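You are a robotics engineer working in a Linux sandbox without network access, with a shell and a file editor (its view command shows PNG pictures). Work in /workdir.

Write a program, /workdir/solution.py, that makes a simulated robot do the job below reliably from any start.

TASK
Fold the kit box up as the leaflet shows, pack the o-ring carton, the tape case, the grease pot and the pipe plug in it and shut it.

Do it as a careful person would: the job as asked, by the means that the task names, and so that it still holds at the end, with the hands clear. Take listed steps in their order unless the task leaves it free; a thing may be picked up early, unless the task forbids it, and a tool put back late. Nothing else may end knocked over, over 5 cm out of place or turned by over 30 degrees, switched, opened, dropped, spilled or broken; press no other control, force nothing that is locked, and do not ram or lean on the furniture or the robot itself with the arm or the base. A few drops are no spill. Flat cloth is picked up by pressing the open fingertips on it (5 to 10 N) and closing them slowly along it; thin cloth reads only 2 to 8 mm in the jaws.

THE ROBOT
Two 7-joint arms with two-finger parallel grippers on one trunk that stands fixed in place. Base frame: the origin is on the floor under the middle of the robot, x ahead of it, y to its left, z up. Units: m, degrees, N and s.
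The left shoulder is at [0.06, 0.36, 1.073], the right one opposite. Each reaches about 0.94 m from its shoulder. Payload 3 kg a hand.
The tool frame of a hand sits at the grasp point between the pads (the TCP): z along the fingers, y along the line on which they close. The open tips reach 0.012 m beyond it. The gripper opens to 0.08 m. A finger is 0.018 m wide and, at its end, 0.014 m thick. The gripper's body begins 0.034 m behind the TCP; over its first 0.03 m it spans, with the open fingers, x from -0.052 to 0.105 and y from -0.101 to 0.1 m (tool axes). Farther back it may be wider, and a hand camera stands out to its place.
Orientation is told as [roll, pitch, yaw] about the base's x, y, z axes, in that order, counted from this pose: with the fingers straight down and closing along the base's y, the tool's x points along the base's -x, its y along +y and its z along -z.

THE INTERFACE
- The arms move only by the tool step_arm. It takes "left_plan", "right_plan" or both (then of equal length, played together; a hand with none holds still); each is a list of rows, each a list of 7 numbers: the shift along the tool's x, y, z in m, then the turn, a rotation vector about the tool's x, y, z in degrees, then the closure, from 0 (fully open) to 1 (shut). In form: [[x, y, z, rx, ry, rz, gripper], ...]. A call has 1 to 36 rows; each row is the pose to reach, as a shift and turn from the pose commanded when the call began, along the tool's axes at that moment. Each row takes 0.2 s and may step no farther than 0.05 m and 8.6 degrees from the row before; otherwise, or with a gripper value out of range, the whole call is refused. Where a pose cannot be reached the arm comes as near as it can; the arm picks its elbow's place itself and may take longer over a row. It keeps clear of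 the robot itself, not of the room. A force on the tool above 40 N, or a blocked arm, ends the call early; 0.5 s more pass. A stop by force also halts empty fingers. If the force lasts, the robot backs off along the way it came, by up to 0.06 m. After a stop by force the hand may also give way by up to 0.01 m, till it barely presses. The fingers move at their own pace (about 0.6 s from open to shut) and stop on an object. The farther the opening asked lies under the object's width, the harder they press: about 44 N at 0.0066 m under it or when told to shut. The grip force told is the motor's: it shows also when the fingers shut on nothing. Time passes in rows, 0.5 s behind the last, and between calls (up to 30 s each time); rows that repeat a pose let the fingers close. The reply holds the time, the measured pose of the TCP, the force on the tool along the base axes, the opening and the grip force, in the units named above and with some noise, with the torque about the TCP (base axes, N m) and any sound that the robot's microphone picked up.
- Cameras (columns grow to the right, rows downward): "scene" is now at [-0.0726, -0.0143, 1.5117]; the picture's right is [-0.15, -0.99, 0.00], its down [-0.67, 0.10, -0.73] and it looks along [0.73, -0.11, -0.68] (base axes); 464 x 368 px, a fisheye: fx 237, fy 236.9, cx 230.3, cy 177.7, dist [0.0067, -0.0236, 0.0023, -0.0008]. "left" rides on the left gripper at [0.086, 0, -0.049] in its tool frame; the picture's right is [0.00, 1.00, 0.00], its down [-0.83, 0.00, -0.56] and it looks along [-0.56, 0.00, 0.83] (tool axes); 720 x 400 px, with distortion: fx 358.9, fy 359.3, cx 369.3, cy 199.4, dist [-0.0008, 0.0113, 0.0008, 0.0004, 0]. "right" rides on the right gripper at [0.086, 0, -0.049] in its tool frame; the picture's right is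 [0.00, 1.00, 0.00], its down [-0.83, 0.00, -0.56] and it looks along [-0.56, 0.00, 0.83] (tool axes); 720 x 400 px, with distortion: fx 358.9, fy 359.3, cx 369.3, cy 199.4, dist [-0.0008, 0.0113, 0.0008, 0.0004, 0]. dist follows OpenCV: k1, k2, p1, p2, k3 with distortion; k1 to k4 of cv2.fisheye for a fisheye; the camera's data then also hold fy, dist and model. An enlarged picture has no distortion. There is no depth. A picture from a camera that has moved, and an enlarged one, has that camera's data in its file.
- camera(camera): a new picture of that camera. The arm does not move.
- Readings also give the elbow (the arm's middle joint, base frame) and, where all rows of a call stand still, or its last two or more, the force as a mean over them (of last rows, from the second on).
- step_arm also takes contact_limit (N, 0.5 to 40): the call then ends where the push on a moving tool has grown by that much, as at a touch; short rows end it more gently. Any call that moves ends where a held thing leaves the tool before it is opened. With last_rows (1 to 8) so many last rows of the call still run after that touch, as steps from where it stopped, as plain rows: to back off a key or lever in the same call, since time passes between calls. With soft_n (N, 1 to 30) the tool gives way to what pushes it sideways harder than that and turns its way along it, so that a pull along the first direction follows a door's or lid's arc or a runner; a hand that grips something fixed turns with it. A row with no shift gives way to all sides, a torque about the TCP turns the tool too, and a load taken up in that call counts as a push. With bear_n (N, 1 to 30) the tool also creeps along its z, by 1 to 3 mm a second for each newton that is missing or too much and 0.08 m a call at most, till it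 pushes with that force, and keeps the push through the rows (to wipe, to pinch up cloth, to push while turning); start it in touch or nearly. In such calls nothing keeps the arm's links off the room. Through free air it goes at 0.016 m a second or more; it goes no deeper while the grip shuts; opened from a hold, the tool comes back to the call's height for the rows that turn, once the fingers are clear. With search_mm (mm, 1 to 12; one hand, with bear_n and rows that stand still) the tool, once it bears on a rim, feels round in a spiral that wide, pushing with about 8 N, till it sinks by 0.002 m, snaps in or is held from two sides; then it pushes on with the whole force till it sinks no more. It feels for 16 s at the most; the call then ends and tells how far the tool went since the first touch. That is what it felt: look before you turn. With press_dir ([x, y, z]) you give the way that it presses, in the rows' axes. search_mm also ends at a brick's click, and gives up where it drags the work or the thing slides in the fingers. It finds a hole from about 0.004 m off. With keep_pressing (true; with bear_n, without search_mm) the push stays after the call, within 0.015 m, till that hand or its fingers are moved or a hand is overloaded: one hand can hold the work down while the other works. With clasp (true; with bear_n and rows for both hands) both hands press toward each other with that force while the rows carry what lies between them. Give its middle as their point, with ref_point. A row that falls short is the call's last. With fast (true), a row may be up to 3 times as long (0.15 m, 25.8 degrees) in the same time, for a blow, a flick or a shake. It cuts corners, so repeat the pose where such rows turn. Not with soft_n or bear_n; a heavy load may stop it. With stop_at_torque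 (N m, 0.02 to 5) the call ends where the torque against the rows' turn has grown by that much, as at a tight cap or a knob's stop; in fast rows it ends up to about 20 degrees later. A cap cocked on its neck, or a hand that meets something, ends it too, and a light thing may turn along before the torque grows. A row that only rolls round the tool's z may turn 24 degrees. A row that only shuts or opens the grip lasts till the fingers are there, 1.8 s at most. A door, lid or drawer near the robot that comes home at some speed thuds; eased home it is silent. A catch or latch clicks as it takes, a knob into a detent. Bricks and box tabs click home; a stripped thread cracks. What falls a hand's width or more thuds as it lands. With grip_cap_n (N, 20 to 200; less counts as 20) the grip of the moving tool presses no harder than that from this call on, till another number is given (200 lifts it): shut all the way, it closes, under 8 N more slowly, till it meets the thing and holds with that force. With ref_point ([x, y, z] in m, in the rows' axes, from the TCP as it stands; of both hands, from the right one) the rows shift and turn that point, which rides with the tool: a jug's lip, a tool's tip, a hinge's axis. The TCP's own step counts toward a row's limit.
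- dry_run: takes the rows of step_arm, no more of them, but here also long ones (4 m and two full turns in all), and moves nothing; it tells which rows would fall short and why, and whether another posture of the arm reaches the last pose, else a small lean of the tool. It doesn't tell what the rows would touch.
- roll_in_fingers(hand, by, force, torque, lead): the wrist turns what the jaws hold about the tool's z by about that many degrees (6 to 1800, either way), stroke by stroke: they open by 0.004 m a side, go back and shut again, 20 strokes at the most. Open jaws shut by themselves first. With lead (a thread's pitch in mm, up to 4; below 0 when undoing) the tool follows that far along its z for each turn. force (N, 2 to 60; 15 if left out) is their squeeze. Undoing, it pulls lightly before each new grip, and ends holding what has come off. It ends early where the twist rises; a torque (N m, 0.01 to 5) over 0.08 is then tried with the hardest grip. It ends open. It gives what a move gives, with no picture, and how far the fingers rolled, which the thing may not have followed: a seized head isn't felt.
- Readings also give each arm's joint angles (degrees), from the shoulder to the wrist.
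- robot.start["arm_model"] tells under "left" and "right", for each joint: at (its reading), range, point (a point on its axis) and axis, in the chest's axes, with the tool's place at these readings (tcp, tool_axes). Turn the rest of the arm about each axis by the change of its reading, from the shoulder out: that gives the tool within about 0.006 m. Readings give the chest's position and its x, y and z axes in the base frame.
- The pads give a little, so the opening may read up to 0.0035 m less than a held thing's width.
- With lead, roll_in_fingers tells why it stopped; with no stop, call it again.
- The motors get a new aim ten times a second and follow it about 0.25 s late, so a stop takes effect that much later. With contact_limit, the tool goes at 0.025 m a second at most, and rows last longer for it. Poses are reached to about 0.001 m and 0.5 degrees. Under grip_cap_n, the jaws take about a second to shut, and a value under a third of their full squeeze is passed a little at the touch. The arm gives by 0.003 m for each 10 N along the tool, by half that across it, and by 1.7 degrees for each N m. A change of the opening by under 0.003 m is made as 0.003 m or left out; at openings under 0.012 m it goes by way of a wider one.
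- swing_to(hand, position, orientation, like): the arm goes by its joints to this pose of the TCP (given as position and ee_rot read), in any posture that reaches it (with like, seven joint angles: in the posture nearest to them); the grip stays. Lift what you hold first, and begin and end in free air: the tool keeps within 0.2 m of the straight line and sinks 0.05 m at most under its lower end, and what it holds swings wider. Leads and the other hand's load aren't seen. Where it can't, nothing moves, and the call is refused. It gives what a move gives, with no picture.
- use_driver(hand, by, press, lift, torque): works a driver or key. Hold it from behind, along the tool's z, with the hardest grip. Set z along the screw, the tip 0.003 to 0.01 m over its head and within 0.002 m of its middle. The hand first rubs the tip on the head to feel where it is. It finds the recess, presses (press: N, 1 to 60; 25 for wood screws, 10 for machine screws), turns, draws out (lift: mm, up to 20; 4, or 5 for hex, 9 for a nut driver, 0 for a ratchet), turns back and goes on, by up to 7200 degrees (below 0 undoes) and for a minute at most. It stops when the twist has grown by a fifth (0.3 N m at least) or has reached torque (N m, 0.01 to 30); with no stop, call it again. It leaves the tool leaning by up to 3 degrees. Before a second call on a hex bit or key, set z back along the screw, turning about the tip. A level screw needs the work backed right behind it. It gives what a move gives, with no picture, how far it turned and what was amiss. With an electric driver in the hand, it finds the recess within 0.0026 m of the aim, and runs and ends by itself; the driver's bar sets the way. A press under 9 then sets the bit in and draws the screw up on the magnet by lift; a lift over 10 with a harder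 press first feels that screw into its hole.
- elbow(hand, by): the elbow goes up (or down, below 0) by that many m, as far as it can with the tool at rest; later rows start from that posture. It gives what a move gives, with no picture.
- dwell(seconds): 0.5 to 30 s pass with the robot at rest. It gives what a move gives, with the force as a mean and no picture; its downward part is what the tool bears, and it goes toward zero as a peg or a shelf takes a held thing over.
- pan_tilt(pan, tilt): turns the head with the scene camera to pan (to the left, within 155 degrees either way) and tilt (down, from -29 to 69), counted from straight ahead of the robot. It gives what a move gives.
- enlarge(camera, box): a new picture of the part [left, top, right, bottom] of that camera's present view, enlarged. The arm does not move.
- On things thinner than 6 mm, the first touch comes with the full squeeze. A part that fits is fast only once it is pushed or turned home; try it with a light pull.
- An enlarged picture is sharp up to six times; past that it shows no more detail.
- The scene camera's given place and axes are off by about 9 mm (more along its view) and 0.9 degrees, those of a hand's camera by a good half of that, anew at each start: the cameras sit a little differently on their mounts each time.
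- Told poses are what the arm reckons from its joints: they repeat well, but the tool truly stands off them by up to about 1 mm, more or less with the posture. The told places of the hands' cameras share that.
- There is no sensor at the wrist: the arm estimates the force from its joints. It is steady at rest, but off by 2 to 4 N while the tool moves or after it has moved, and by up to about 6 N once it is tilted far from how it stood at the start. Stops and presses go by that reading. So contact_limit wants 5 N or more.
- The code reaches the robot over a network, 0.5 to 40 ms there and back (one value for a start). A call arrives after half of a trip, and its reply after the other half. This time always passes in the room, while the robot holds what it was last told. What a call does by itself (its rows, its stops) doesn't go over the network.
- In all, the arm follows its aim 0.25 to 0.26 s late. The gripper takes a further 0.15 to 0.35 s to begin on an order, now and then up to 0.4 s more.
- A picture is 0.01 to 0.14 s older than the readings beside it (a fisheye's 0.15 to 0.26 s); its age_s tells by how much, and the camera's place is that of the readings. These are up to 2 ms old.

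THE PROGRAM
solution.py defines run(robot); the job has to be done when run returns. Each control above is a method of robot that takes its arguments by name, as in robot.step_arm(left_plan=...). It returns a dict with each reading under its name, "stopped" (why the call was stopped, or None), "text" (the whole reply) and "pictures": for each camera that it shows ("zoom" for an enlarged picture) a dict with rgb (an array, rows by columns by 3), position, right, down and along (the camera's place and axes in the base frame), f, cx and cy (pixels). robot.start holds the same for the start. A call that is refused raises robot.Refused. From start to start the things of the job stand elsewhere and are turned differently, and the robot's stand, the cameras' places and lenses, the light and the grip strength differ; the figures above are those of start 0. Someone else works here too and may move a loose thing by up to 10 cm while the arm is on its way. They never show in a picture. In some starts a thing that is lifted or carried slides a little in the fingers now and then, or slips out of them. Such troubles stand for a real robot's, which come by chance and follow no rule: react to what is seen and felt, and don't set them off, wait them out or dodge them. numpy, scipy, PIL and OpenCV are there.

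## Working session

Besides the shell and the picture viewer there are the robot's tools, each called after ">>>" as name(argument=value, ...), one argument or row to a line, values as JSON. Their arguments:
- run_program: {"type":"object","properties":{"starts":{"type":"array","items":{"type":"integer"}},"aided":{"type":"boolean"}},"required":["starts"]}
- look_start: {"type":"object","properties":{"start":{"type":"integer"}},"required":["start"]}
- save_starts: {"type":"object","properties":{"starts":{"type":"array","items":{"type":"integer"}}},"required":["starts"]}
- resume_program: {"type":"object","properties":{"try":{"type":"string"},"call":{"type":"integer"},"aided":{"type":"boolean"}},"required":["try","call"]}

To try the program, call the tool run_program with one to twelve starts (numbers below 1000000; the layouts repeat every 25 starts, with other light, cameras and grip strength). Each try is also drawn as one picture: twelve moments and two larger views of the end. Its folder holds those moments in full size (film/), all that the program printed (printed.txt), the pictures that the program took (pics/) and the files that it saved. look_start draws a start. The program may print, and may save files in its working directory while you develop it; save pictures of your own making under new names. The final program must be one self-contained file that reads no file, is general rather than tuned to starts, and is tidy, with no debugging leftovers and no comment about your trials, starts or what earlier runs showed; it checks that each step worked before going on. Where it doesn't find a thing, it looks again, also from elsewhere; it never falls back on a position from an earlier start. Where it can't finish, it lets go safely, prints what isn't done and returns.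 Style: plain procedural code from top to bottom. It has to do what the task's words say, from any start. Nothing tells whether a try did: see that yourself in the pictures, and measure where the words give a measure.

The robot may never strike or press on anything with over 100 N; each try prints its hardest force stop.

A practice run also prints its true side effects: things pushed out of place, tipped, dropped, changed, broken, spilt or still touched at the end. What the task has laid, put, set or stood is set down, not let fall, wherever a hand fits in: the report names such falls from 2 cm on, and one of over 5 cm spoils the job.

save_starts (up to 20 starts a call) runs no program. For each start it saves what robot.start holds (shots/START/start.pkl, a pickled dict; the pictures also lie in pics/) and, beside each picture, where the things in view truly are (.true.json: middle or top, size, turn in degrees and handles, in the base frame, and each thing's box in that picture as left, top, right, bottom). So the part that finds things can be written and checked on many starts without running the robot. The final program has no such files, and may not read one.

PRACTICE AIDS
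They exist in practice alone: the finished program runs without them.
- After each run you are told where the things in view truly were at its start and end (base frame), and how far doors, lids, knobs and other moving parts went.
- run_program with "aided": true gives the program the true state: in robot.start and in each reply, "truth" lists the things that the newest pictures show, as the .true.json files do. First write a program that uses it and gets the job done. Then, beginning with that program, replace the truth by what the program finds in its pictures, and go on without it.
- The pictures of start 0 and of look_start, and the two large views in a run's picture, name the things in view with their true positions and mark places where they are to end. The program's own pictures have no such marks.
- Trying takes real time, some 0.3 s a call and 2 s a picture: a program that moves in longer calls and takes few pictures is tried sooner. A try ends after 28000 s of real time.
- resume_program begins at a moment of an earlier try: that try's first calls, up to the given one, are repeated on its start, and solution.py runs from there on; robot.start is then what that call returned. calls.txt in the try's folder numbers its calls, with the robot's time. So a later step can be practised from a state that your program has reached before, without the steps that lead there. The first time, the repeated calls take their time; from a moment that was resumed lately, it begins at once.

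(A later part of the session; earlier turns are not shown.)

```bash
cd /workdir; cat src/c_job.py
```

```text
# ---------------------------------------------------------------- getting the blank into place

def angle(name):
    return S["angles"].get(name, 0)


def home():
    """Where the box is worked on: along the table's edge, with the panels that are still to be raised on the table."""
    x, y, a = S["corner"]
    return np.append(turned((390 if angle("inner wall") > 45 else 330, 100), a) + (x, y), a)


def find_blank():
    """Find the blank and the tray roughly, turning the head if need be."""
    for pan in (None, -10, -35, 20):
        if pan is not None:
            call("pan_tilt", pan=pan, tilt=42)
        pictures = balance([photo(camera) for camera in ("scene", *HANDS)])
        S["frame"], score = search_box(pictures, {}, (550, 0), 300, range(-180, 180, 4))
        S["tray"] = find_tray(pictures[0])
        if score > 0.5 and S["tray"] is not None:
            return
    need(score > 0.5, "the blank was not found")


def bearing(place):
    """The direction from a place on the table to the right shoulder."""
    return np.degrees(np.arctan2(*(RIGHT_SHOULDER[:2] - place)[::-1])) % 360


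def viewing_pose(place):
    """Where the right hand's camera has a wide view of the table round a place."""
    yaw = bearing(place) - 25
    back = turned((1, 0), yaw)
    far = np.linalg.norm(place - RIGHT_SHOULDER[:2])
    place = place + turned((max(far - 850, 0), 0), bearing(place))
    return to_frame(pose(place + 30 * back, 190, yaw, np.interp(far, [620, 740], [0, 28]) * back))


def before_box(distance, v=0):
    return S["frame"][:2] + turned((distance, v), S["frame"][2])


def survey():
    """Look at the blank from four sides and at the table beyond it. That tells the blank's place, how the hands'
    cameras sit and where the table ends."""
    to("left", pose((-200, 0), 200, -90), 45)
    to("right", pose((80, 0), 200, 90), 45)
    go()
    pictures = [photo(hand) for hand in HANDS]
    to("left", pose((-200, 0), 100, 0), 45)
    to("right", viewing_pose(before_box(250, -40)), 45)
    go()
    beyond = photo("right")
    to("right", pose((40, 0), 100, 180), 45)
    go()
    pictures += [photo(hand) for hand in HANDS]
    balance(pictures + [beyond])
    guess = search_nearby(pictures[2:], {})
    S["frame"] = fit_box(pictures, guess, {}, HANDS, (14, 10, 6, 4, 3, 2, 2))[0]
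    if min(support([p], S["frame"], {}) for p in pictures) < 0.4:
        S["mount"].update({hand: np.zeros(6) for hand in HANDS})
        S["frame"] = guess
        raise Trouble("the views of the blank do not agree")
    corner, score = find_corner(pictures + [beyond], S["frame"])
    S["corner"] = corner if score > 25 else np.append(before_box(-330, -100), S["frame"][2])


def drag():
    """Slide the box to its working place under open fingertips: on the lid and, while the blank is flat, on the floor."""
    fingers = [("left", -200, 0)]
    if angle("right side") < 20:
        fingers.append(("right", 40, 180))
    for _ in range(6):
        goal = home()
        way, turn = turned(goal[:2] - S["frame"][:2], -S["frame"][2]), goal[2] - S["frame"][2]
        if np.hypot(*way) < 7 and abs(turn) < 2.5:
            return
        for hand, u, yaw in fingers:
            press(hand, pose((u, 0), 0, yaw), 9)
        sync()
        far = max(np.hypot(*turned((u, 0), turn) + way - (u, 0)) for u in (-200, 40))
        for hand, u, yaw in fingers:
            for part in np.linspace(0, 1.12, int(far / 8) + 3):
                to(hand, pose(turned((u, 0), turn * part) + way * part, -0.5, yaw + turn * part))
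            stay(hand)
        done = 0.9 if play() else 0.4
        for hand, _, _ in fingers:
            shift(hand, w=12, step=6)
            shift(hand, w=100)
        go()
        S["frame"] = S["frame"] + done * (goal - S["frame"])
        look()
    need(apart(S["frame"], home()) < 35, "the box does not slide")


def slide_home():
    """Plan to take the box to its working place with the right hand, which pinches a wall."""
    grip = at("right")
    S["frame"] = home()
    to("right", grip, 15)
    stay("right")


def approach(left, right):
    """Hover over these goals and look, till the box stays where it is. Hands that work close together turn first."""
    between = np.linalg.norm(left[:2] - right[:2])
    if between < 200:
        away = np.pad((left - right)[:2] * 35 / between, (0, 5))
        over("left", left + away)
        over("right", right - away)
        sync()
    for _ in range(4):
        over("left", left)
        over("right", right)
        go()
        moved = look()
        need(angle("back wall") > 10 or apart(S["frame"], home()) < 45, "the box is out of place")
        if moved < 8:
            return
    raise Trouble("the box keeps moving")


# ---------------------------------------------------------------- side walls, wings and flap

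def job(holder, hold, crease, out, length, pry_yaw, bite=7.5, yaw=90, lean=8, last=170):
    """How a flat panel is raised: one hand holds the card down, the other works at the panel's edge."""
    return SimpleNamespace(holder=holder, hold=hold, hand=HANDS[holder == "left"], crease=np.array(crease),
                           out=np.array(out), length=length, pry_yaw=pry_yaw, bite=bite, yaw=yaw, lean=lean, last=last)


FOLDS = {
    "right side": job("right", pose((26, -42), 0, 90, (0, -10), 60), (-26, 86.5), (0, 1), 47.8, 0, lean=22),
    "left side": job("left", pose((-26, 40), 0, -90, (0, 20), 60), (32, -86.5), (0, -1), 47.8, 180, bite=9),
    "right wing": job("right", pose((-175, -50), 0, 90, (0, -10), 50), (-230, 82), (0, 1), 40, 0, yaw=-90, lean=15, last=174),
    "left wing": job("left", pose((-228, 45), 0, -90, (0, 18), 40), (-183, -82), (0, -1), 40, 180, last=174),
    "flap": job("right", pose((-148, -54), 0, 90, (0, -5), 80), (-267.5, 40), (-1, 0), 40, -90, bite=10),
}


def pry_pose(fold, x, w):
    """The open hand with the lower corner of its outer pad at x, w from the crease."""
    return pose(fold.crease + fold.out * (x - 40), w + 1.6, fold.pry_yaw, fold.out * 2.3)


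def ramp_pose(fold, a, back=0):
    """The narrow side of the shut fingers behind a panel that stands at the angle a."""
    depth = np.interp(a, [40, 90], [9, 12])
    along = max(a, 90 - fold.lean)
    x = fold.length * cos(a) + 1.5 * sin(a) - depth * cos(along)
    w = 1.5 + fold.length * sin(a) - 1.5 * cos(a) - depth * sin(along)
    if a < 90:
        w = max(w, 1 + 18 * sin(fold.lean))
    return pose(fold.crease + fold.out * (x + 9 * cos(fold.lean) + back), w - 9 * sin(fold.lean), fold.yaw,
                fold.out * fold.lean, 0)


def hover(fold):
    goals = {fold.holder: fold.hold, fold.hand: pry_pose(fold, fold.length + 6, 0)}
    approach(goals["left"], goals["right"])


def hold_down(fold, newton):
    press(fold.holder, fold.hold, 19)
    stay(fold.holder, 2)
    go()
    force = S["reply"][fold.holder + "_contact_force"][2]
    need(force > 6, "the holding hand feels no card")
    shift(fold.holder, w=at(fold.holder)[2] - np.clip((newton - force) / 2.5, 0, 5), step=2)


def pry(fold):
    """Plan to raise a flat panel's edge off the table with the outer pad, in two strokes."""
    hand, length, bite = fold.hand, fold.length, fold.bite + 0.7 * S["attempt"]
    for x, w, step in ((length + 6, 10, 35), (length + 6, -0.7, 4), (length - bite, -0.4, 4)):
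        to(hand, pry_pose(fold, x, w), step)
    stay(hand)
    for a in np.linspace(5, 26, 5):
        to(hand, pry_pose(fold, (length - bite) * cos(a), 0.7 + (length - bite) * sin(a)), 6)
    stay(hand)
    for x, w, step in ((length - 2, 9, 7), (length + 6, 4, 7), (length + 6, -0.2, 6), (length - bite + 1.5, 0.1, 4)):
        to(hand, pry_pose(fold, x, w), step)
    stay(hand)
    for a in np.linspace(12, 62, 8):
        squeeze = np.interp(a, [25, 55], [bite - 1.5, 1])
        to(hand, pry_pose(fold, length * cos(a) - squeeze, length * (sin(a) - sin(6)) - np.interp(a, [30, 60], [0, 3])), 8)
    stay(hand, 2)


def fold_over(fold):
    """Plan to fold a raised panel far past upright and to keep it there a while, so that it springs back to upright."""
    hand = fold.hand
    over(hand, ramp_pose(fold, 22, 10), 60)
    to(hand, ramp_pose(fold, 22, 10), 30)
    to(hand, ramp_pose(fold, 22), 7)
    for a in [*np.linspace(31, 130, 12), *np.linspace(130, fold.last, 9)[1:]]:
        to(hand, ramp_pose(fold, a))
    stay(hand, 15)
    for a in np.linspace(fold.last, 95, 5)[1:]:
        to(hand, ramp_pose(fold, a))
    shift(hand, fold.out * 22, w=45, step=15)
    shift(hand, w=85)


def fold_panel(name):
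    """Stand a side wall or a wing of the lid upright."""
    fold = FOLDS[name]
    ears = [other for other in PANELS if PANELS[other][0] == name]
    rest, least = (87, 66) if ears else (94, 86)
    S["watched"] = [(name, 0, 120)] + [(ear, -44, 10) for ear in ears]
    hover(fold)
    if angle(name) >= rest - 6:
        return
    hold_down(fold, 23)
    if angle(name) < 22:
        held_at = measured(fold.holder)[:2]
        pry(fold)
        to(fold.hand, pry_pose(fold, fold.length * cos(40), fold.length * sin(40) - 8), 10)
        to(fold.hand, pry_pose(fold, fold.length + 6, 14), 10)
        go()
        # The card creeps along with the holding hand while the other one pushes at it.
        S["frame"] = S["frame"] + (*measured(fold.holder)[:2] - held_at, 0)
    fold_over(fold)
    sync()
    shift(fold.holder, w=85)
    S["angles"].update({name: rest}, **{ear: -29 for ear in ears})
    go()
    look()
    need(angle(name) >= least, f"the {name} does not stand")


def flap_pose(a):
    """The left hand's outer pad behind the flap when that stands at the angle a."""
    x, w = turned((40, -1.5), a) - turned((np.interp(a, [60, 90], [8, 11]), 0), max(a, 90))
    return pry_pose(FOLDS["flap"], x, w + 1.5)


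def fold_flap():
    """Raise the lid's flap to a little short of upright, so that it will bear on the front wall from inside."""
    fold = FOLDS["flap"]
    S["watched"] = [("flap", 0, 120)]
    hover(fold)
    if angle("flap") >= 72:
        return
    hold_down(fold, 27)
    pry(fold)
    S["angles"]["flap"] = 50
    go()
    look(["left"])
    need(angle("flap") > 25, "the flap did not come off the table")
    for a in np.linspace(72, 153, 10):
        to("left", flap_pose(a))
    stay("left", 6)
    for a in np.linspace(153, 72, 5)[1:]:
        to("left", flap_pose(a))
    shift("left", w=85)
    sync()
    shift("right", w=85)
    S["angles"]["flap"] = 78
    go()
    look()
    need(angle("flap") >= 56, "the flap does not stand")


# ---------------------------------------------------------------- ears

EARS = {"left front ear": (1, -1), "right front ear": (1, 1), "right back ear": (-1, 1), "left back ear": (-1, -1)}


def ear_pose(ear, a, back=0):
    """The right hand's outer finger behind an ear that stands at the angle a."""
    su, sv = EARS[ear]
    along, normal = np.array([su * cos(a), -sv * sin(a)]), np.array([su * sin(a), sv * cos(a)])
    clear = 1.5 + 9 * abs(normal[0]) + 7 * abs(normal[1]) + back
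    u, v = (73.2 * su, 86.5 * sv) + np.interp(a, [60, 120], [42, 36]) * along + clear * normal
    return pose((u, v - sv * 25), np.interp(a, [60, 115], [9, 28]), 180, gap=36)


def fold_ears():
    """Sweep each ear in, well past its place, while the left hand holds the lid down."""
    S["watched"] = [("left side", 60, 100), ("right side", 60, 100)] + [(ear, -44, 130) for ear in EARS]
    hold = pose((-235, 0), 0, 0)
    approach(hold, ear_pose("left front ear", -36, 8))
    press("left", hold, 19)
    sync()
    for ear in [ear for ear in EARS if angle(ear) < 66]:
        over("right", ear_pose(ear, -36, 8), 72)
        to("right", ear_pose(ear, -36, 8), 25)
        for a in np.linspace(-36, 170, 14):
            to("right", ear_pose(ear, a), 14)
        stay("right", 6)
        for a in (140, 110, 80):
            to("right", pose(ear_pose(ear, a, 4), 28, 180, gap=36), 30)
        shift("right", w=72, step=30)
        S["angles"][ear] = 86
    # The ears have pulled the side walls outward: nudge the left one back. The right one is pinched later.
    over("right", pose((20, -90), 0, 180, gap=36), 72)
    shift("right", w=30, step=25)
    shift("right", (0, 22), step=8)
    stay("right", 3)
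    shift("right", (0, -16), step=8)
    shift("right", w=72, step=30)
    sync()
    shift("left", w=85)
    to("right", pose((70, 0), 120, 180))
    go()
    call("elbow", hand="right", by=0.3)
    look()
    need(min(angle(ear) for ear in EARS) >= 66, "an ear is not folded in")


# ---------------------------------------------------------------- front wall

HALF_ROLLED = {"front wall": 50, "wall top": 50, "inner wall": 10}


def across_pose(x, w, lean, gap):
    """The right hand across the front wall, with the outer corner of its inner finger at x, w."""
    half = gap / 2 + 14
    return pose((x + half * cos(lean), -45), w - half * sin(lean), 90, (lean, 0), gap)


def raising_pose(a):
    """The shut right hand behind the far end of the front wall's three strips when they stand at the angle a."""
    lean = np.interp(a, [60, 90], [15, 0])
    x, w = (76.5, 1.5) + turned((103, -1.5), a) - turned((np.interp(a, [20, 50, 90], [16, 14, 11]), 0), max(a, 90 - lean))
    return across_pose(x, w, lean, 0)


def rolling_pose(a, gap):
    """The right hand's inner finger on the inner wall when that is rolled over by a from upright."""
    x, w = (76.5, 1.5) + turned((48, 0), np.interp(a, [40, 70], [91, 87])) + turned((1.5, 46), a)
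    return across_pose(x, w, 0, gap)


def pitching_pose(a, gap=0):
    """The left hand on the right side wall when the box is pitched by a about its back crease."""
    x, w = turned((41.5, 24), a)
    return pose((x - 76.5, 86.5), w, 0, (-10 - a, 0), gap)


def raise_front_wall():
    """The left hand pinches a side wall and pitches the box, so that the right one gets under the front wall's end."""
    waiting = across_pose(190, 18, 15, 0)
    around = pitching_pose(0, 44) + (0, 4, 0, 0, 0, 0, 0)
    approach(around, waiting)
    to("left", around, 25)
    to("right", waiting, 25)
    stay("left")
    to("left", pitching_pose(0))
    stay("left", 4)
    to("left", pitching_pose(8), turn=3)
    stay("left")
    go()
    need(opening("left") > 1.5, "the side wall is not in the fingers")
    to("right", raising_pose(21), 6)
    sync()
    to("left", pitching_pose(0), turn=3)
    for a in (23, 25, 28, *np.linspace(35, 90, 9)):
        to("right", raising_pose(a))
    S["angles"].update({"front wall": 85, "right side": 89, "left front ear": 89, "right front ear": 89})
    go()
    S["angles"] = judge([photo(hand) for hand in HANDS], S["frame"])[2]
    need(angle("front wall") > 60 and opening("left") > 1.5, "the front wall did not come up")


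def roll_front_wall():
    """Roll the inner wall over the ears till the right hand's fingers stand on either side of the double wall.
    A wall that has been rolled before stands less upright, and the fingers open wider for it."""
    gap = 60 if angle("wall top") else 36
    to("right", rolling_pose(24, gap))
< truncated lines 372-501 >
...total in np.linspace(start, 88, 14)[1:]:
        swing_lid(total, np.clip(0.7 * total - 5, lean, 30))
    stay("left", 10)
    S["angles"].update({"back wall": 38, "lid": 6, "flap": 70})
    go()
    need(opening("left") > 1.5, "the flap slipped out of the fingers")
    for total in np.linspace(88, 45, 8)[1:]:
        swing_lid(total, np.interp(total, [45, 88], [20, 30]))
    to("left", flap_grip(45, 20, 40))
    stay("left", 4)
    to("left", flap_grip(45, 20, 40, 62), 20)


def get_behind_lid():
    """Plan to take the left hand round the open lid's end and under it."""
    if at("left")[2] > 100:
        to("left", pose((-285, -110), 195, 0))
        to("left", pose((-285, -110), 20, 0, (-5, 0)), 35)


def fold_back_wall():
    """While the right hand holds a side wall, the left one lifts the lid and then pushes the back wall upright."""
    S["watched"] = [("back wall", 0, 100), ("lid", 0, 100)]
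    start = angle("back wall") + angle("lid")
    approach(flap_grip(start, -5, 44, 85), wall_grip(36))
    pinch_wall()
    if angle("back wall") + angle("lid") < 30:
        lift_lid()
    get_behind_lid()
    for total in np.linspace(30, 90, 9):
        lean, below = np.interp(total, [30, 70], [8, 18]), np.interp(total, [30, 90], [78, 100])
        x, w = lid_point(total * 0.9, total)
        x += (below - 33 * sin(lean)) * sin(lean) / cos(lean) - 33 * cos(lean)
        to("left", pose((x, -110), w - below, 0, (-lean, 0)), 22)
    for wall in (80, 86, 92):
        to("left", lid_pose(wall, np.interp(wall, [74, 92], [92, 120]), 42), 12)
    stay("left", 10)
    to("left", lid_pose(50, 80, 45, 8), 10)
    shift("left", (-90, 0), step=25)
    sync()
    leave_wall()
    S["angles"].update({"back wall": 41, "lid": 11, "flap": 68})
    go()
    look()
    need(angle("back wall") + angle("lid") > 30, "the back wall fell flat again")
    S["watched"] = []


def closing_pose(total):
    return lid_pose(90, total, np.interp(total, [120, 160], [42, 85]))


def shut():
    """The left hand swings the lid over while the right one backs the box and then tucks the flap in."""
    to("right", pose((70, 0), 120, 180))
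    go()
    need(look(["right"]) < 20, "the box has moved")
    S["watched"] = [("back wall", 30, 100), ("lid", 0, 100)]
    get_behind_lid()
    for u, w, step in ((100, 70, 25), (100, 38, 25), (88, 38, 5)):
        to("right", pose((u, -110), w, 180, (20, 0)), step)
    sync()
    to("left", lid_pose(50, 80, 45, 8), 20)
    for wall in np.linspace(50, 92, 7)[1:]:
        to("left", lid_pose(wall, np.interp(wall, [42, 92], [90, 120]), 40))
    for total in np.linspace(125, 160, 8):
        to("left", closing_pose(total), 8)
    go()
    to("right", pose((125, -110), 38, 180, (20, 0)), 15)
    to("right", pose((125, 10), 57, 180, (8, 0)), 30)
    to("right", pose((76, 10), 57, 180, (8, 0)), 7)
    stay("right")
    sync()
    to("left", closing_pose(169), 3)
    stay("left", 2)
    go()
    to("right", pose((112, 10), 65, 180, (8, 0)), 12)
    sync()
    to("left", closing_pose(184), 3)
    stay("left", 20)
    go()
    shift("left", w=60, step=3)
    shift("left", w=100, step=20)
    to("left", pose((-170, 0), 130, 0))
    sync()
    to("right", pose((130, 0), 100, 180))
    S["angles"].update({"back wall": 87, "lid": 91, "flap": 88})
    go()
    look(HANDS, {"back wall": 52, "lid": 42, "flap": 68})
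    need(angle("back wall") + angle("lid") >= 174, "the lid sprang open")


# ---------------------------------------------------------------- packing

def stretch(p):
    """How far the right wrist lies from its shoulder in a pose of the base frame."""
    tcp, axes = tool(p)
    x, y, z = (RIGHT_SHOULDER - 1000 * tcp) @ axes
    return np.hypot(np.hypot(x, y) - 88, z + 210)


def grip_pose(place, yaw, gap):
    """The right hand round a thing, in the base frame, leaning back as far as the arm's reach asks for."""
    back = turned((1, 0), yaw)
    poses = [pose(place - 6.5 * sin(lean) * back, 11 + 6 * sin(lean), yaw, lean * back, gap) for lean in range(45)]
    return min(poses, key=lambda p: max(stretch(p), 702))


def outside(places):
    """How far places lie outside the middle line of the box's walls; below 0 within it."""
    u, v = turned(places - S["frame"][:2], -S["frame"][2]).T
    return np.maximum(abs(u + 2) - 74.5, abs(v) - 86.5)


def hindrance(p, name):
    """How near (mm under a margin) the low parts of the hand come to the other things and the box's walls."""
    tcp, axes = tool(p)
    parts = [(x, side * (p[6] / 2 + thick), z) for x in (-9, 9) for side in (-1, 1) for thick, z in ((14, 12), (14, -6), (24, -26))]
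    parts += [(x, y, z) for x, z in ((-52, -34), (-38, -34), (-52, -50)) for y in (-15, 0, 15)]
    parts = 1000 * tcp + parts @ axes.T
    low, middling = (parts[parts[:, 2] < TABLE + height, :2] for height in (31, 53))
    margins = [thing.size[0] / 2 + 6 - np.linalg.norm(low - thing.place, axis=1).min()
               for other, thing in S["things"].items() if other != name]
    margins.append(6 - np.min(outside(middling) * np.sign(outside(p[:2]))))
    return np.maximum(margins, 0).sum()


def plan_grip(name):
    """The best way to take a thing: the hand's pose (base frame), and the thing's size between the jaws and across."""
    thing = S["things"][name]
    length, width = thing.size[:2]
    easiest = bearing(thing.place) - 8 if outside(thing.place) > 0 else S["frame"][2] + 180
    ways = [(easiest + off, 0, width, length) for off in range(-48, 21, 4)]
    if length > width:
        ways = [(easiest + (thing.turn + quarter + askew - easiest + 152) % 180 - 152, abs(askew) + quarter / 15, *sizes)
                for quarter, sizes in ((0, (width, length)), (90, (length, width))) for askew in range(-24, 25, 8)]
    plans = []
    for yaw, awkward, between, across in ways:
        for tight in (0, 12):
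            p = grip_pose(thing.place, yaw, min(between + (32 if thing.roll else 22) + awkward - tight, 80))
            cost = awkward + tight + 10 * max(stretch(p) - 704, 0) + 5 * hindrance(p, name)
            cost += (abs(yaw - easiest) + np.hypot(*p[4:6])) / 5 + 100 * (yaw < easiest - 68)
            plans.append((cost, p, between, across))
    return min(plans, key=lambda plan: plan[0])[1:]


def spot(picture, name, near, radius, tumbled=False):
    """Note where a picture shows a thing; tells whether it does. In the box the walls may hide some of it."""
    fit, place, turn, roll = find_thing(picture, name, near, radius, tumbled)
    if fit < 0.5 or fit < 0.68 and outside(place) > 0:
        return False
    if fit < 0.85 and any(np.linalg.norm(place - S["things"][other].place) < 24 for other in S["packed"]):
        return False
    S["things"][name] = SimpleNamespace(place=place, turn=turn, roll=roll, size=thing_size(name, roll))
    return True


def seen_in_box(name):
    """Look into the box, if need be from several places; tells whether the thing lies in it."""
    for uv in ((20, 0), (-10, -35), (-10, 35)):
        over("right", pose(uv, 150, 180))
        go()
        if spot(photo("right"), name, S["frame"][:2], 110, S["attempt"] > 0):
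            return outside(S["things"][name].place) < 0
    return False


def seek(name):
    """Look for a thing where it was last seen or on the tray, then round about, toward the box and in it."""
    first = before_box(280) if S["tray"] is None else S["tray"]
    if name in S["things"]:
        first = S["things"].pop(name).place
    if outside(first) < 0 and seen_in_box(name):
        return
    around = [first + turned((110, 0), a) for a in range(0, 360, 90)]
    for place in [first, *around, before_box(140), before_box(280), before_box(60, 160)]:
        over("right", viewing_pose(place))
        go()
        picture = photo("right")
        for other in THINGS:
            if other not in S["packed"]:
                spot(picture, other, place, 220, other == name and S["attempt"] > 0)
        if name in S["things"]:
            return
    need(seen_in_box(name), f"the {name} was not found")


def back_from(grip, height):
    """The pose this far back from a grip, in the box's frame."""
    return to_frame(grip + (*grip[4:6] * height / 70, height, 0, 0, 0, 0))


def aim_at(name):
    """Hover over a thing and look, till it stays where it is; gives the plan to take it. A thing in the box, or one
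    that does not show from so near, is looked at from higher up."""
    for _ in range(4):
        grip, place = plan_grip(name)[0], S["things"][name].place
        over("right", back_from(grip, 70))
        go()
        if outside(place) < 0 or not spot(photo("right"), name, place, 130, S["attempt"] > 0):
            seek(name)
        if np.linalg.norm(S["things"][name].place - place) < 8:
            return plan_grip(name)
    raise Trouble(f"the {name} keeps moving")


def pick(name, grip, between):
    """Feel down round a thing and close on it gently."""
    over("right", back_from(grip, 70))
    to("right", back_from(grip, S["things"][name].size[2] + 2), 20)
    go()
    to("right", to_frame(grip), 5)
    play(contact_limit=12)
    need(measured("right")[2] < grip[2] + 5, f"the fingers do not get round the {name}")
    shift("right", gap=0)
    stay("right", 8)
    go(grip_cap_n=20)
    need(abs(opening("right") - between) < 6, f"the {name} is not in the fingers")
    S["taken_at"] = grip


def hanging_pose(uv, height, grip, across, tilt):
    """The upright hand with the thing tilted by tilt and its low edge this high over where it lies at uv in the box."""
    held = np.array([-across / 2, grip[2] + 6.5 * cos(np.hypot(*grip[4:6])) - 3.5])
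    u, w = turned(held, -tilt) + (across / 2, 3 - 6.5 + height)
    return pose(np.add(uv, (u, 0)), w, 180, gap=0)


def carry(name, between):
    """Run the planned rows with a thing in the right hand; if it is lost on the way, note where."""
    ran = play()
    if abs(opening("right") - between) > 6:
        S["things"][name].place = measured("right")[:2]
        raise Trouble(f"the {name} slipped out of the fingers")
    need(ran, f"the way of the {name} is blocked")


def move_in(name, grip, between, across):
    """Carry a thing low to the box, over the front wall and down to its place. Taken with a leaning hand it hangs
    tilted, and comes level as it is set down."""
    u, v = THINGS[name][3]
    tilt = np.hypot(*grip[4:6])
    hang = (grip, across, tilt)
    shift("right", w=grip[2] + 32, step=15)
    if outside(grip[:2]) > 0:
        if outside(grip[:2]) > 100:
            to("right", hanging_pose((140 + across / 2, v), 32, *hang))
        else:
            shift("right", w=grip[2] + 62, step=15)
        to("right", hanging_pose((100 + across / 2, v), 60, *hang), 25)
        carry(name, between)
        look(least=0.2)
        to("right", hanging_pose((max(u, 52 - across), v), 60, *hang), 25)
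    to("right", hanging_pose((u, v), 32, *hang), 20)
    to("right", hanging_pose((u, v), 10, *hang), 12)
    carry(name, between)
    for a in np.linspace(tilt, 0, 2 + int(tilt / 8)):
        to("right", hanging_pose((u, v), -2, grip, across, a), 3)
    play(contact_limit=10 + tilt / 3)
    S["taken_at"] = None
    shift("right", gap=between + 8)
    stay("right", 4)
    shift("right", w=90, step=25)
    go(grip_cap_n=200)


def pack(name):
    """Put a thing in its place in the box. One that has fallen in stays where the fingers cannot get round it."""
    if S["attempt"] or name not in S["things"]:
        seek(name)
    grip, between, across = aim_at(name)
    if outside(grip[:2]) > 0 or hindrance(grip, name) < 8 and S["attempt"] < 3:
        pick(name, grip, between)
        move_in(name, grip, between, across)
    need(seen_in_box(name), f"the {name} is not in the box")
    S["packed"].append(name)


# ---------------------------------------------------------------- the job

def let_go():
    """Put back what is carried, open both hands a little and take them up."""
    S["queue"] = {hand: [] for hand in HANDS}
    if S["taken_at"] is not None and opening("right") > 20:
        place = to_frame(np.append(S["taken_at"][:6], 0))
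        over("right", place, 90)
        shift("right", w=place[2] + 15, step=20)
        play()
        to("right", place, 3)
        play(contact_limit=10)
    S["taken_at"] = None
    for hand in HANDS:
        shift(hand, gap=min(opening(hand) + 14, 80))
        stay(hand, 4)
        shift(hand, w=max(at(hand)[2], 100), step=15)
    play(grip_cap_n=200)


def take_stock():
    """Look the box over from high above, and bring it back if it has left its working place."""
    for hand in HANDS:
        shift(hand, w=210)
    sync()
    shift("left", (min(-200 - at("left")[0], 0), 0))
    shift("right", (max(70 - at("right")[0], 0), 0))
    sync()
    to("left", pose((-200, 0), 210, 0))
    to("right", pose((70, 0), 210, 180))
    go()
    for hand in HANDS:
        usual_posture(hand)
    look()
    if angle("back wall") + angle("lid") < 10 and apart(S["frame"], home()) > 25:
        drag()
    elif angle("lid") < 30 and apart(S["frame"], home()) > 50:
        over("right", wall_grip(36))
        pinch_wall()
        leave_wall()
        go()
        look()


def persist(step, *arguments):
    """Try a step up to five times, letting go and looking the box over after each failure."""
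    for attempt in range(5):
        S["attempt"] = attempt
        try:
            if attempt and S["corner"] is not None:
                take_stock()
            return step(*arguments)
        except (Trouble, ValueError) as trouble:
            complaint = str(trouble)
            let_go()
    raise Trouble(complaint)


STEPS = [
    ("find the blank", find_blank),
    ("measure its place", survey),
    ("slide it into reach", drag),
    ("fold up the right side wall", fold_panel, "right side"),
    ("fold up the left side wall", fold_panel, "left side"),
    ("fold in the ears", fold_ears),
    ("roll the front wall over them", fold_front_wall),
    ("fold up the lid's right wing", fold_panel, "right wing"),
    ("fold up the lid's left wing", fold_panel, "left wing"),
    ("fold up the lid's flap", fold_flap),
    ("fold up the back wall", fold_back_wall),
    *[("pack the " + name, pack, name) for name in THINGS],
    ("shut the lid", shut),
]


def run(robot):
    cameras = ("scene", *HANDS)
    S.update(robot=robot, reply=robot.start, queue={hand: [] for hand in HANDS}, frame=np.zeros(3), angles={}, watched=[],
             mount={c: np.zeros(6) for c in cameras}, white={c: np.ones(3) for c in cameras},
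             corner=None, tray=None, clicks=0, things={}, packed=[], taken_at=None)
    S["aim"] = {hand: measured(hand) for hand in HANDS}
    for k, (_, step, *arguments) in enumerate(STEPS):
        try:
            persist(step, *arguments)
        except Trouble as trouble:
            print(f"Stopped, since {trouble}. Not done: {'; '.join(later[0] for later in STEPS[k:])}.")
            return
    print("The box is folded, packed and shut.")
```

```bash
cd /workdir; cat src/a_move.py; cat mk3.sh
```

```text
"""Fold the kit box, pack the four things in it and shut it.

Lengths are in mm and angles in degrees. Moves are planned in the box's frame: the origin lies on the table under
the middle of its floor, u points to the front wall, v to the left of that and w up. The panels on the side of
positive v are called right. A pose of a hand is [u, v, w, yaw, lean along u, lean along v, opening].
"""
from types import SimpleNamespace

import cv2
import numpy as np
from scipy.ndimage import map_coordinates
from scipy.spatial.transform import Rotation

TABLE = 760.0
HANDS = ("left", "right")
RIGHT_SHOULDER = np.array([60.0, -360.0, 1073.0])
USUAL_JOINTS = {"left": [13, -12, 21, 145, 6, 46, -14], "right": [7, 22, 23, 104, -10, 56, -104]}
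DOWN = np.diag([-1.0, 1.0, -1.0])
S = {}


class Trouble(Exception):
    """A step did not work."""


def need(condition, complaint):
    if not condition:
        raise Trouble(complaint)


# ---------------------------------------------------------------- moving the hands

def sin(a):
    return np.sin(np.radians(a))


def cos(a):
    return np.cos(np.radians(a))


def turned(xy, a):
    return np.asarray(xy, float) @ np.array([[cos(a), sin(a)], [-sin(a), cos(a)]])


def call(name, **arguments):
    try:
        reply = getattr(S["robot"], name)(**arguments)
    except S["robot"].Refused as refusal:
        raise Trouble(f"{name} was refused: {refusal}")
    if "t" in reply:
        S["reply"] = reply
        S["clicks"] += reply["text"].count("click")
    return reply


def pose(uv, w, yaw, lean=(0, 0), gap=80):
    """Place of the fingertips, turn about the upright, lean of the hand's body and opening."""
    return np.array([uv[0], uv[1], w, yaw, lean[0], lean[1], gap], float)


def to_base(p):
    x, y, a = S["frame"]
    return pose(turned(p[:2], a) + (x, y), p[2], p[3] + a, turned(p[4:6], a), p[6])


def to_frame(p):
    x, y, a = S["frame"]
    return pose(turned(p[:2] - (x, y), -a), p[2], p[3] - a, turned(p[4:6], -a), p[6])


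def tool(p):
    """TCP (m) and tool axes of a pose in the base frame."""
    lean = Rotation.from_rotvec([-p[5], p[4], 0], degrees=True)
    axes = (lean * Rotation.from_euler("z", p[3], degrees=True)).as_matrix() @ DOWN
    return (p[:3] + (0, 0, TABLE) - 12 * axes[:, 2]) / 1000, axes


def measured(hand, near_yaw=0):
    """A hand's pose in the base frame, by the last readings."""
    reply = S["reply"]
    turn = Rotation.from_euler("xyz", reply[hand + "_ee_rot"], degrees=True)
    up = turn.apply([0, 0, 1])
    lean = up[:2] * np.degrees(np.arccos(min(up[2], 1))) / max(np.hypot(*up[:2]), 1e-9)
    flat = Rotation.from_rotvec([lean[1], -lean[0], 0], degrees=True) * turn
    yaw = near_yaw + (flat.as_euler("zyx", degrees=True)[0] - near_yaw + 180) % 360 - 180
    tip = np.array(reply[hand + "_position"]) * 1000 - 12 * up
    return pose(tip, tip[2] - TABLE, yaw, lean, opening(hand))


def opening(hand):
    return S["reply"][hand + "_grip_width"] * 1000


def at(hand):
    """The last pose planned for a hand."""
    return to_frame((S["queue"][hand] or [S["aim"][hand]])[-1])


def to(hand, goal, step=40, turn=8.3):
    """Plan a straight move in rows of at most step mm and turn degrees."""
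    start = at(hand)
    way = goal - start
    rows = int(np.ceil(max(np.linalg.norm(way[:3]) / step, np.linalg.norm(way[3:6]) / turn, 1) - 1e-6))
    for k in range(1, rows + 1):
        S["queue"][hand].append(to_base(np.append((start + way * k / rows)[:6], goal[6])))


def shift(hand, uv=(0, 0), w=None, gap=None, step=40):
    p = at(hand)
    p[:2] += uv
    p[2] = p[2] if w is None else w
    p[6] = p[6] if gap is None else gap
    to(hand, p, step)


def stay(hand, rows=1):
    S["queue"][hand] += [to_base(at(hand))] * rows


def sync():
    """Let the hand with fewer planned rows wait for the other."""
    rows = max(len(q) for q in S["queue"].values())
    for hand in HANDS:
        stay(hand, rows - len(S["queue"][hand]))


def over(hand, goal, height=85):
    """Plan to go up and across to a place above the goal."""
    if at(hand)[2] < height - 1:
        shift(hand, w=height, step=35)
    above = goal.copy()
    above[2] = max(height, goal[2])
    to(hand, above, 45)


def press(hand, goal, newton):
    """Plan to come down on flat card and bear on it."""
    touch = 3 + 9 * sin(np.hypot(*goal[4:6]))
    for w, step in ((touch + 12, 35), (touch + 4, 8), (touch - newton / 2.6, 2.6)):
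        to(hand, pose(goal, w, goal[3], goal[4:6], goal[6]), step)


def plan_rows(hand, poses):
    origin, axes = tool(S["aim"][hand])
    rows = []
    for p in poses:
        tcp, goal = tool(p)
        turn = Rotation.from_matrix(axes.T @ goal).as_rotvec(degrees=True)
        rows.append([float(x) for x in (*axes.T @ (tcp - origin), *turn, np.clip(1 - p[6] / 80, 0, 1))])
    return rows


def play(**options):
    """Run the planned rows; tells whether they all ran."""
    hands = [hand for hand in HANDS if S["queue"][hand]]
    sync()
    queue, S["queue"] = S["queue"], {hand: [] for hand in HANDS}
    while queue["left"]:
        n = min(36, len(queue["left"]))
        while max(abs(p[3] - S["aim"][hand][3]) for hand in hands for p in queue[hand][:n]) > 160:
            n -= 1
        reply = call("step_arm", **{hand + "_plan": plan_rows(hand, queue[hand][:n]) for hand in hands}, **options)
        for hand in hands:
            S["aim"][hand] = queue[hand][n - 1]
        if reply["stopped"] or "out of reach" in reply["text"]:
            for hand in HANDS:
                S["aim"][hand] = np.append(measured(hand, S["aim"][hand][3])[:6], S["aim"][hand][6])
            return False
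        queue = {hand: rows[n:] for hand, rows in queue.items()}
    return True


def go(**options):
    need(play(**options), "a move ended early")


def usual_posture(hand):
    """Raise an arm's elbow, and swing the arm back into its usual posture if it has wandered far from that."""
    reply = call("elbow", hand=hand, by=0.3)
    if max(abs(np.subtract(reply[hand + "_joint angles"], USUAL_JOINTS[hand]))) > 60:
        call("swing_to", hand=hand, position=reply[hand + "_position"], orientation=reply[hand + "_ee_rot"],
             like=USUAL_JOINTS[hand])
        S["aim"][hand] = np.append(measured(hand, S["aim"][hand][3])[:6], S["aim"][hand][6])


#!/bin/bash
# mk3.sh final | dev [extra.py|-] [stop] [run step]
python3 - "$@" <<'PY'
import sys,json,glob
a=sys.argv[1:]; src=''.join(open(f).read() for f in sorted(glob.glob('/workdir/src/*.py')))
if a[0]=='dev':
    res=None
    if len(a)>4:
        res=[d for d in map(json.loads,open(f'runs/{a[3]}/states.txt')) if d['k']==int(a[4])][0]; print('resume at call',res['n'])
    src+=f'\nRESUME={res!r}\nSTOP={int(a[2]) if len(a)>2 else 99}\n'+open('dev2.py').read()+(open(a[1]).read() if len(a)>1 and a[1]!='-' else '')
open('/workdir/solution.py','w').write(src)
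PY
python3 -m py_compile /workdir/solution.py
```

View /workdir/runs/067_start406/film.png

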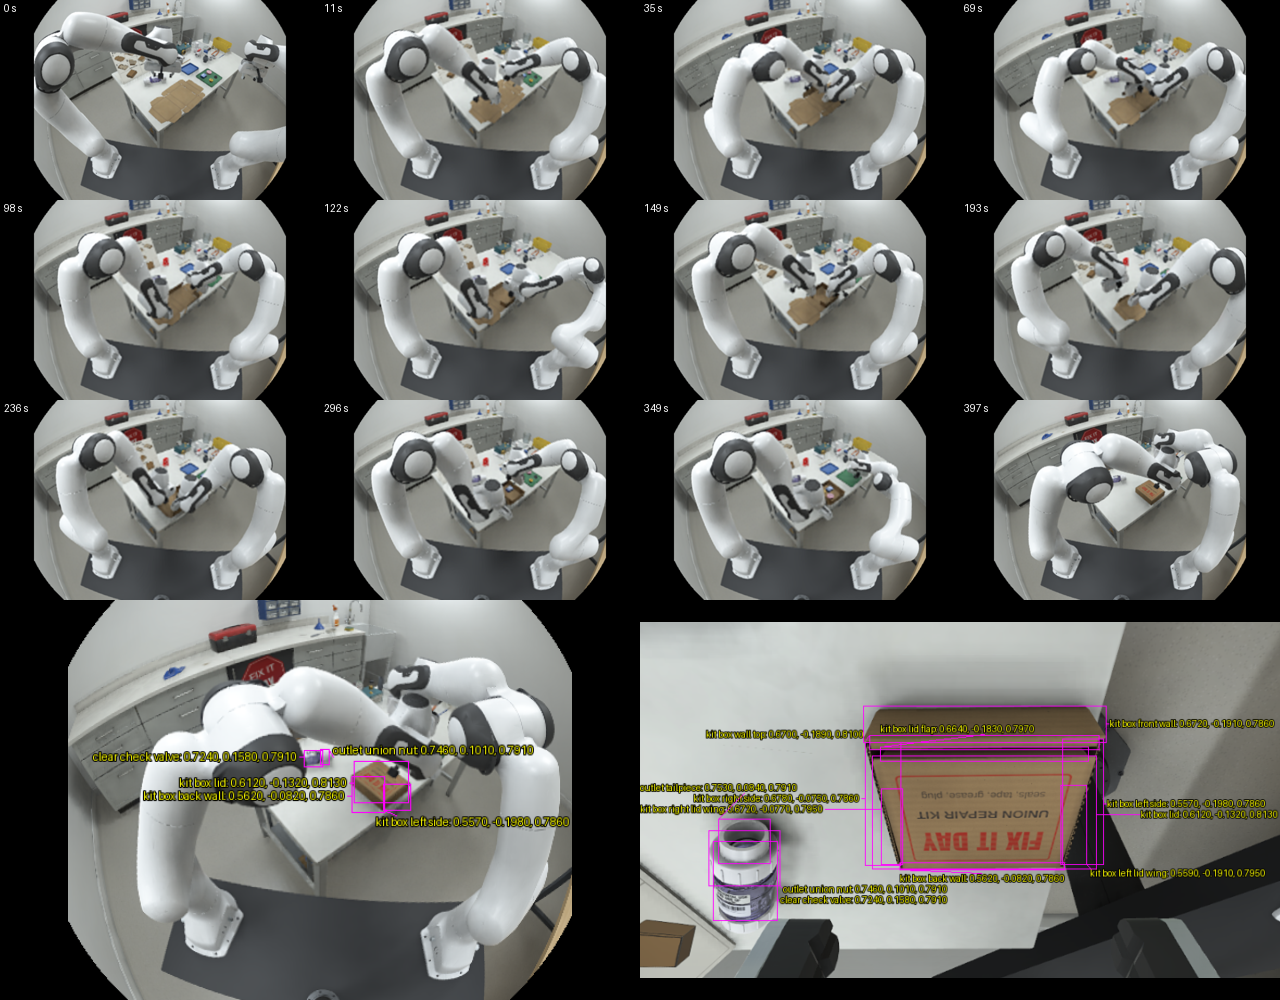

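```bash
cd /workdir; sed -n 365,505p src/c_job.py; cat dev2.py; tail -22 runs/067_start405/calls.txt
```

```text
def roll_front_wall():
    """Roll the inner wall over the ears till the right hand's fingers stand on either side of the double wall.
    A wall that has been rolled before stands less upright, and the fingers open wider for it."""
    gap = 60 if angle("wall top") else 36
    to("right", rolling_pose(24, gap))
    stay("right", 3)
    for a in np.linspace(24, 88, 7)[1:]:
        to("right", rolling_pose(a, gap))
    stay("right")
    for a in np.linspace(8, 45, 5):
        x, w = (72, 50) + turned((-25, 1.5), a)
        to("right", across_pose(x - 14, w, 0, gap))
    for narrower in range(gap - 6, 35, -6):
        to("right", across_pose(x - 14, w, 0, narrower))
    shift("right", w=7.5, step=5)
    stay("right")
    S["angles"].update(HALF_ROLLED)
    go()
    shift("left", gap=44)
    stay("left", 3)
    shift("left", w=90)
    to("left", pose((-150, 70), 100, 0))
    sync()


def seat_tabs():
    """Pinch the double wall shut and bear down on it till both tabs have clicked into the floor."""
    for attempt in range(7):
        to("right", pose((72.7, -45), 9.7, 90, gap=0))
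        stay("right", 9)
        go()
        need(opening("right") > 4.5, "the double wall is not in the fingers")
        if opening("right") > 10.5 and attempt < 4:
            shift("right", gap=opening("right") + 5)
            stay("right", 4)
            continue
        stay("right", 2)
        shift("right", w=-6.5, step=2.5)
        stay("right", 7)
        play(grip_cap_n=20)
        shift("right", w=2, step=5)
        shift("right", gap=14)
        stay("right", 4)
        shift("right", w=-5.5, step=2.5)
        stay("right", 2)
        play(grip_cap_n=200)
        if S["clicks"] >= 2:
            return
        depth = measured("right")[2]
        shift("right", w=9.7, step=5)
    need(depth < 6.2, "the tabs do not go into their slots")


def fold_front_wall():
    """Raise the front wall, roll it over and seat it; then slide the box forward, so that the lid lies on the table."""
    S["watched"] = [("front wall", 0, 100)]
    if angle("inner wall") < 45:
        raise_front_wall()
        roll_front_wall()
        seat_tabs()
        S["angles"].update({"front wall": 90, "wall top": 90, "inner wall": 90})
        shift("right", gap=30)
        stay("right", 3)
        shift("right", w=25, step=15)
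        shift("right", gap=0)
        stay("right", 5)
        slide_home()
        shift("right", gap=36)
        stay("right", 3)
        shift("right", w=85)
        go()
    look(["right"], HALF_ROLLED if S["clicks"] < 2 else None)
    need(angle("front wall") > 80, "the front wall sprang open")


# ---------------------------------------------------------------- back wall and lid

def lid_point(wall, total, radius=143):
    """Where a point of the lid's middle plane is when the back wall stands at wall and the lid at total from flat."""
    return np.array([-76.5 - 48 * cos(wall) - radius * cos(total), 1.5 + 48 * sin(wall) + radius * sin(total)])


def lid_pose(wall, total, radius, back=0):
    """The open left hand with the corner of one finger on the outside of the lid."""
    x, w = lid_point(wall, total, radius) - (1.5 * sin(total) + back, 1.5 * cos(total))
    return pose((x - 9 * cos(18), -110), w - 9 * sin(18), 0, (-18, 0))


def flap_grip(total, lean, gap=0, out=20):
    """The left hand on the flap when the lid stands at total from flat."""
    x, w = lid_point(total - min(total / 4, 7), total) + out * np.array([sin(lean), cos(lean)])
    return pose((x, 40), w, -90, (lean, 0), gap)


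def wall_grip(gap):
    return pose((45, -86.5), 26, 180, (23, 0), gap)


def pinch_wall():
    """Plan to take the left side wall in the right hand, and to bring the box back if it has left its working place."""
    to("right", wall_grip(36), 25)
    stay("right")
    to("right", wall_grip(0))
    stay("right", 6)
    if apart(S["frame"], home()) > 35:
        slide_home()
        sync()


def leave_wall():
    shift("right", gap=30)
    stay("right", 3)
    shift("right", (8, 0), 90, step=25)
    to("right", pose((70, 0), 120, 180))


def swing_lid(total, lean):
    """Plan one step of the lid's swing; the box slides back under a high lid to keep the arms apart."""
    slide = np.array([np.interp(total, [45, 88], [0, -60]), 0, 0, 0, 0, 0, 0])
    to("left", flap_grip(total, lean) + slide)
    to("right", wall_grip(0) + slide)
    sync()


def lift_lid():
    """Swing the lid upright by its flap, which starts the crease of the back wall."""
    start = angle("back wall") + angle("lid")
    lean = np.clip(start + angle("flap") - 90, -5, 30)
    to("left", flap_grip(start, lean, 44), 25)
    stay("left")
    to("left", flap_grip(start, lean))
    stay("left", 6)
    go()
    need(min(opening(hand) for hand in HANDS) > 1.5, "the flap or the side wall is not in the fingers")
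    for total in np.linspace(start, 88, 14)[1:]:
        swing_lid(total, np.clip(0.7 * total - 5, lean, 30))
    stay("left", 10)
    S["angles"].update({"back wall": 38, "lid": 6, "flap": 70})
    go()


# ======== development wrapper (not part of the solution)
import json, time, pickle, base64, traceback
np.set_printoptions(precision=1,suppress=True,linewidth=200)
LOG=open('log.txt','w'); D={'n':0,'T':{},'shown':{},'data':[],'pics':[]}
def log(*a): print(*a,file=LOG); LOG.flush()
def short(n): return ''.join(w[0] for w in n.split()).upper() if ' ' in n else n
def fmt(v): return '['+' '.join(f'{x:.0f}' if abs(x)>30 else f'{x:.1f}' for x in v)+']'
def true_frame():
    T=D['T']; 
    if 'kit box' not in T: return None
    k=T['kit box']; return np.array([k['centre'][0]*1000,k['centre'][1]*1000,k['yaw']-90])
_call=call
def call(name,**kw):
    D['n']+=1
    try: r=_call(name,**kw)
    except Trouble as e: log('   REFUSED',D['n'],str(e)[:200]); raise
    for t in r.get('truth',[]): D['T'][t['name'].replace('kit box ','').replace('lid wing','wing').replace('lid flap','flap')]=t
    if name=='step_arm':
        s=f"#{D['n']} t={r['t']:.0f}"
        for h in HANDS:
            if h+'_plan' in kw:
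                m=to_frame(measured(h,0)); F=np.append(turned(r[h+'_contact_force'][:2],-S['frame'][2]),r[h+'_contact_force'][2])
                s+=f" {h[0].upper()}{fmt(m[:3])} F[{F[0]:.0f} {F[1]:.0f} {F[2]:.0f}] g{m[6]:.1f} q{np.round(r[h+'_joint angles']).astype(int).tolist()}"
        A={n:t['now'] for n,t in D['T'].items() if 'now' in t}
        s+=' | '+' '.join(f"{short(n)}={a:.0f}" for n,a in sorted(A.items()) if abs(a-D['shown'].get(n,0))>1.5)
        D['shown'].update({n:a for n,a in A.items() if abs(a-D['shown'].get(n,0))>1.5})
        t=true_frame()
        if t is not None: s+=f" box{fmt([*turned(t[:2]-S['frame'][:2],-S['frame'][2]),t[2]-S['frame'][2]])}"
        log(s)
        for l in r['text'].split('\n'):
            if not l.startswith(('t:','left_','right_','chest','head','left joints allow','right joints allow','stop')): log('   !',l[:230])
        if r['stopped']: log('   STOP',str(r['stopped'])[:160])
    if name=='camera':
        p=dict(r['pictures'][kw['camera']],camera=kw['camera']); p['rgb']=cv2.imencode('.png',p['rgb'])[1]
        D['data'].append(dict(n=D['n'],picture=p,truth=dict(D['T']),state=pickle.loads(dump())))
    return r
def dump(): return pickle.dumps({k:v for k,v in S.items() if k not in('robot','reply')})
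_judge=judge
def judge(pictures,guess):
    D['scan']=[]; o=_judge(pictures,guess); t=true_frame()
    log(f"   look@{D['n']} moved",fmt([*turned(o[0][:2]-S['frame'][:2],-S['frame'][2]),o[0][2]-S['frame'][2]]),f'sup {o[1]:.2f}',*D['scan'],'' if t is None else 'err '+fmt(o[0]-t),'' if S['corner'] is None else f'home {apart(o[0],home()):.0f}'); return o
_scan=scan_angle
def scan_angle(pictures,frame,angles,name,low,high):
    a,s=_scan(pictures,frame,angles,name,low,high); D['scan'].append(f"{short(name)}={a}({s:.1f})"); return a,s
_corner=find_corner
def find_corner(pictures,frame):
    c,s=_corner(pictures,frame); t=true_frame(); log('   corner',fmt(c),round(s),'sup',fmt([10*support([p],frame,{}) for p in pictures]),'' if t is None else 'err '+fmt(frame-t)); return c,s
_thing=find_thing
def find_thing(picture,name,near,radius,tumbled):
    o=_thing(picture,name,near,radius,tumbled); t=D['T'].get(name)
    log(f"   thing@{D['n']} {name} {o[0]:.2f}",'' if o[1] is None else fmt(turned(o[1]-S['frame'][:2],-S['frame'][2]))+f' {o[2]} r{o[3]}'+('' if t is None else ' err '+fmt(o[1]-np.array(t['centre'][:2])*1000)+f" z{t['centre'][2]*1000-760:.0f} tilt{t['tilt']}")); return o
_plan=plan_grip
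def plan_grip(name):
    o=_plan(name); log('   grip',fmt(o[0]),o[1:],f'lean {np.hypot(*o[0][4:6]):.0f} stretch {stretch(o[0]):.0f} hind {hindrance(o[0],name):.0f}'); return o
_let_go=let_go
def let_go():
    import sys; log('TROUBLE',D['n'],sys.exc_info()[1]); _let_go()
_persist=persist
def persist(step,*a):
    k=[s[1:] for s in STEPS].index((step,*a))
    if RESUME and not D.get('resumed'):
        S.update(pickle.loads(base64.b64decode(RESUME['S']))); D['n']=RESUME['n']; D['resumed']=1
    if RESUME and k<RESUME['k'] or k>STOP: return
    with open('states.txt','a') as f: f.write(json.dumps(dict(k=k,n=D['n'],S=base64.b64encode(dump()).decode()))+'\n')
    log(f'== {k} @{D["n"]}',STEPS[k][0])
    try: return _persist(step,*a)
    finally: pickle.dump(D['data'],open('data.pkl','wb'))
_run=run
def run(robot):
    t0=time.time()
    try: _run(robot)
    except Exception: log(traceback.format_exc()); raise
    log('real',round(time.time()-t0))
146 346.3 s camera
147 349.3 s step_arm
148 349.3 s camera
149 351.5 s step_arm
150 353.0 s step_arm
151 356.5 s step_arm
152 359.2 s step_arm
153 359.2 s camera
154 359.2 s camera
155 361.7 s step_arm
156 363.4 s step_arm
157 365.9 s step_arm
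158 367.3 s step_arm
159 367.4 s camera
160 368.3 s step_arm
161 368.3 s camera
162 375.5 s step_arm
163 381.0 s step_arm
164 387.9 s step_arm
165 391.6 s step_arm
166 391.6 s camera
167 391.7 s camera
```

```bash
cd /workdir; ./mk3.sh dev; cat lg.sh; ls runs | tail -30
```

```text
#!/bin/bash
# lg.sh run [grep-pattern]
for d in runs/$1*; do echo "== $d"; sed -E 's/ q\[[^]]*\]//g' $d/log.txt | grep -E "${2:-.}" | cut -c1-${3:-170}; done
063_start316
063_start320
063_start323
063_start325
063_start331
063_start339
063_start345
063_start349
063_start354
063_start359
064_start381
064_start382
064_start383
064_start384
064_start385
064_start387
065_start381
066_start381
067_start400
067_start401
067_start402
067_start403
067_start404
067_start405
067_start406
067_start407
067_start408
067_start409
067_start410
067_start411
```

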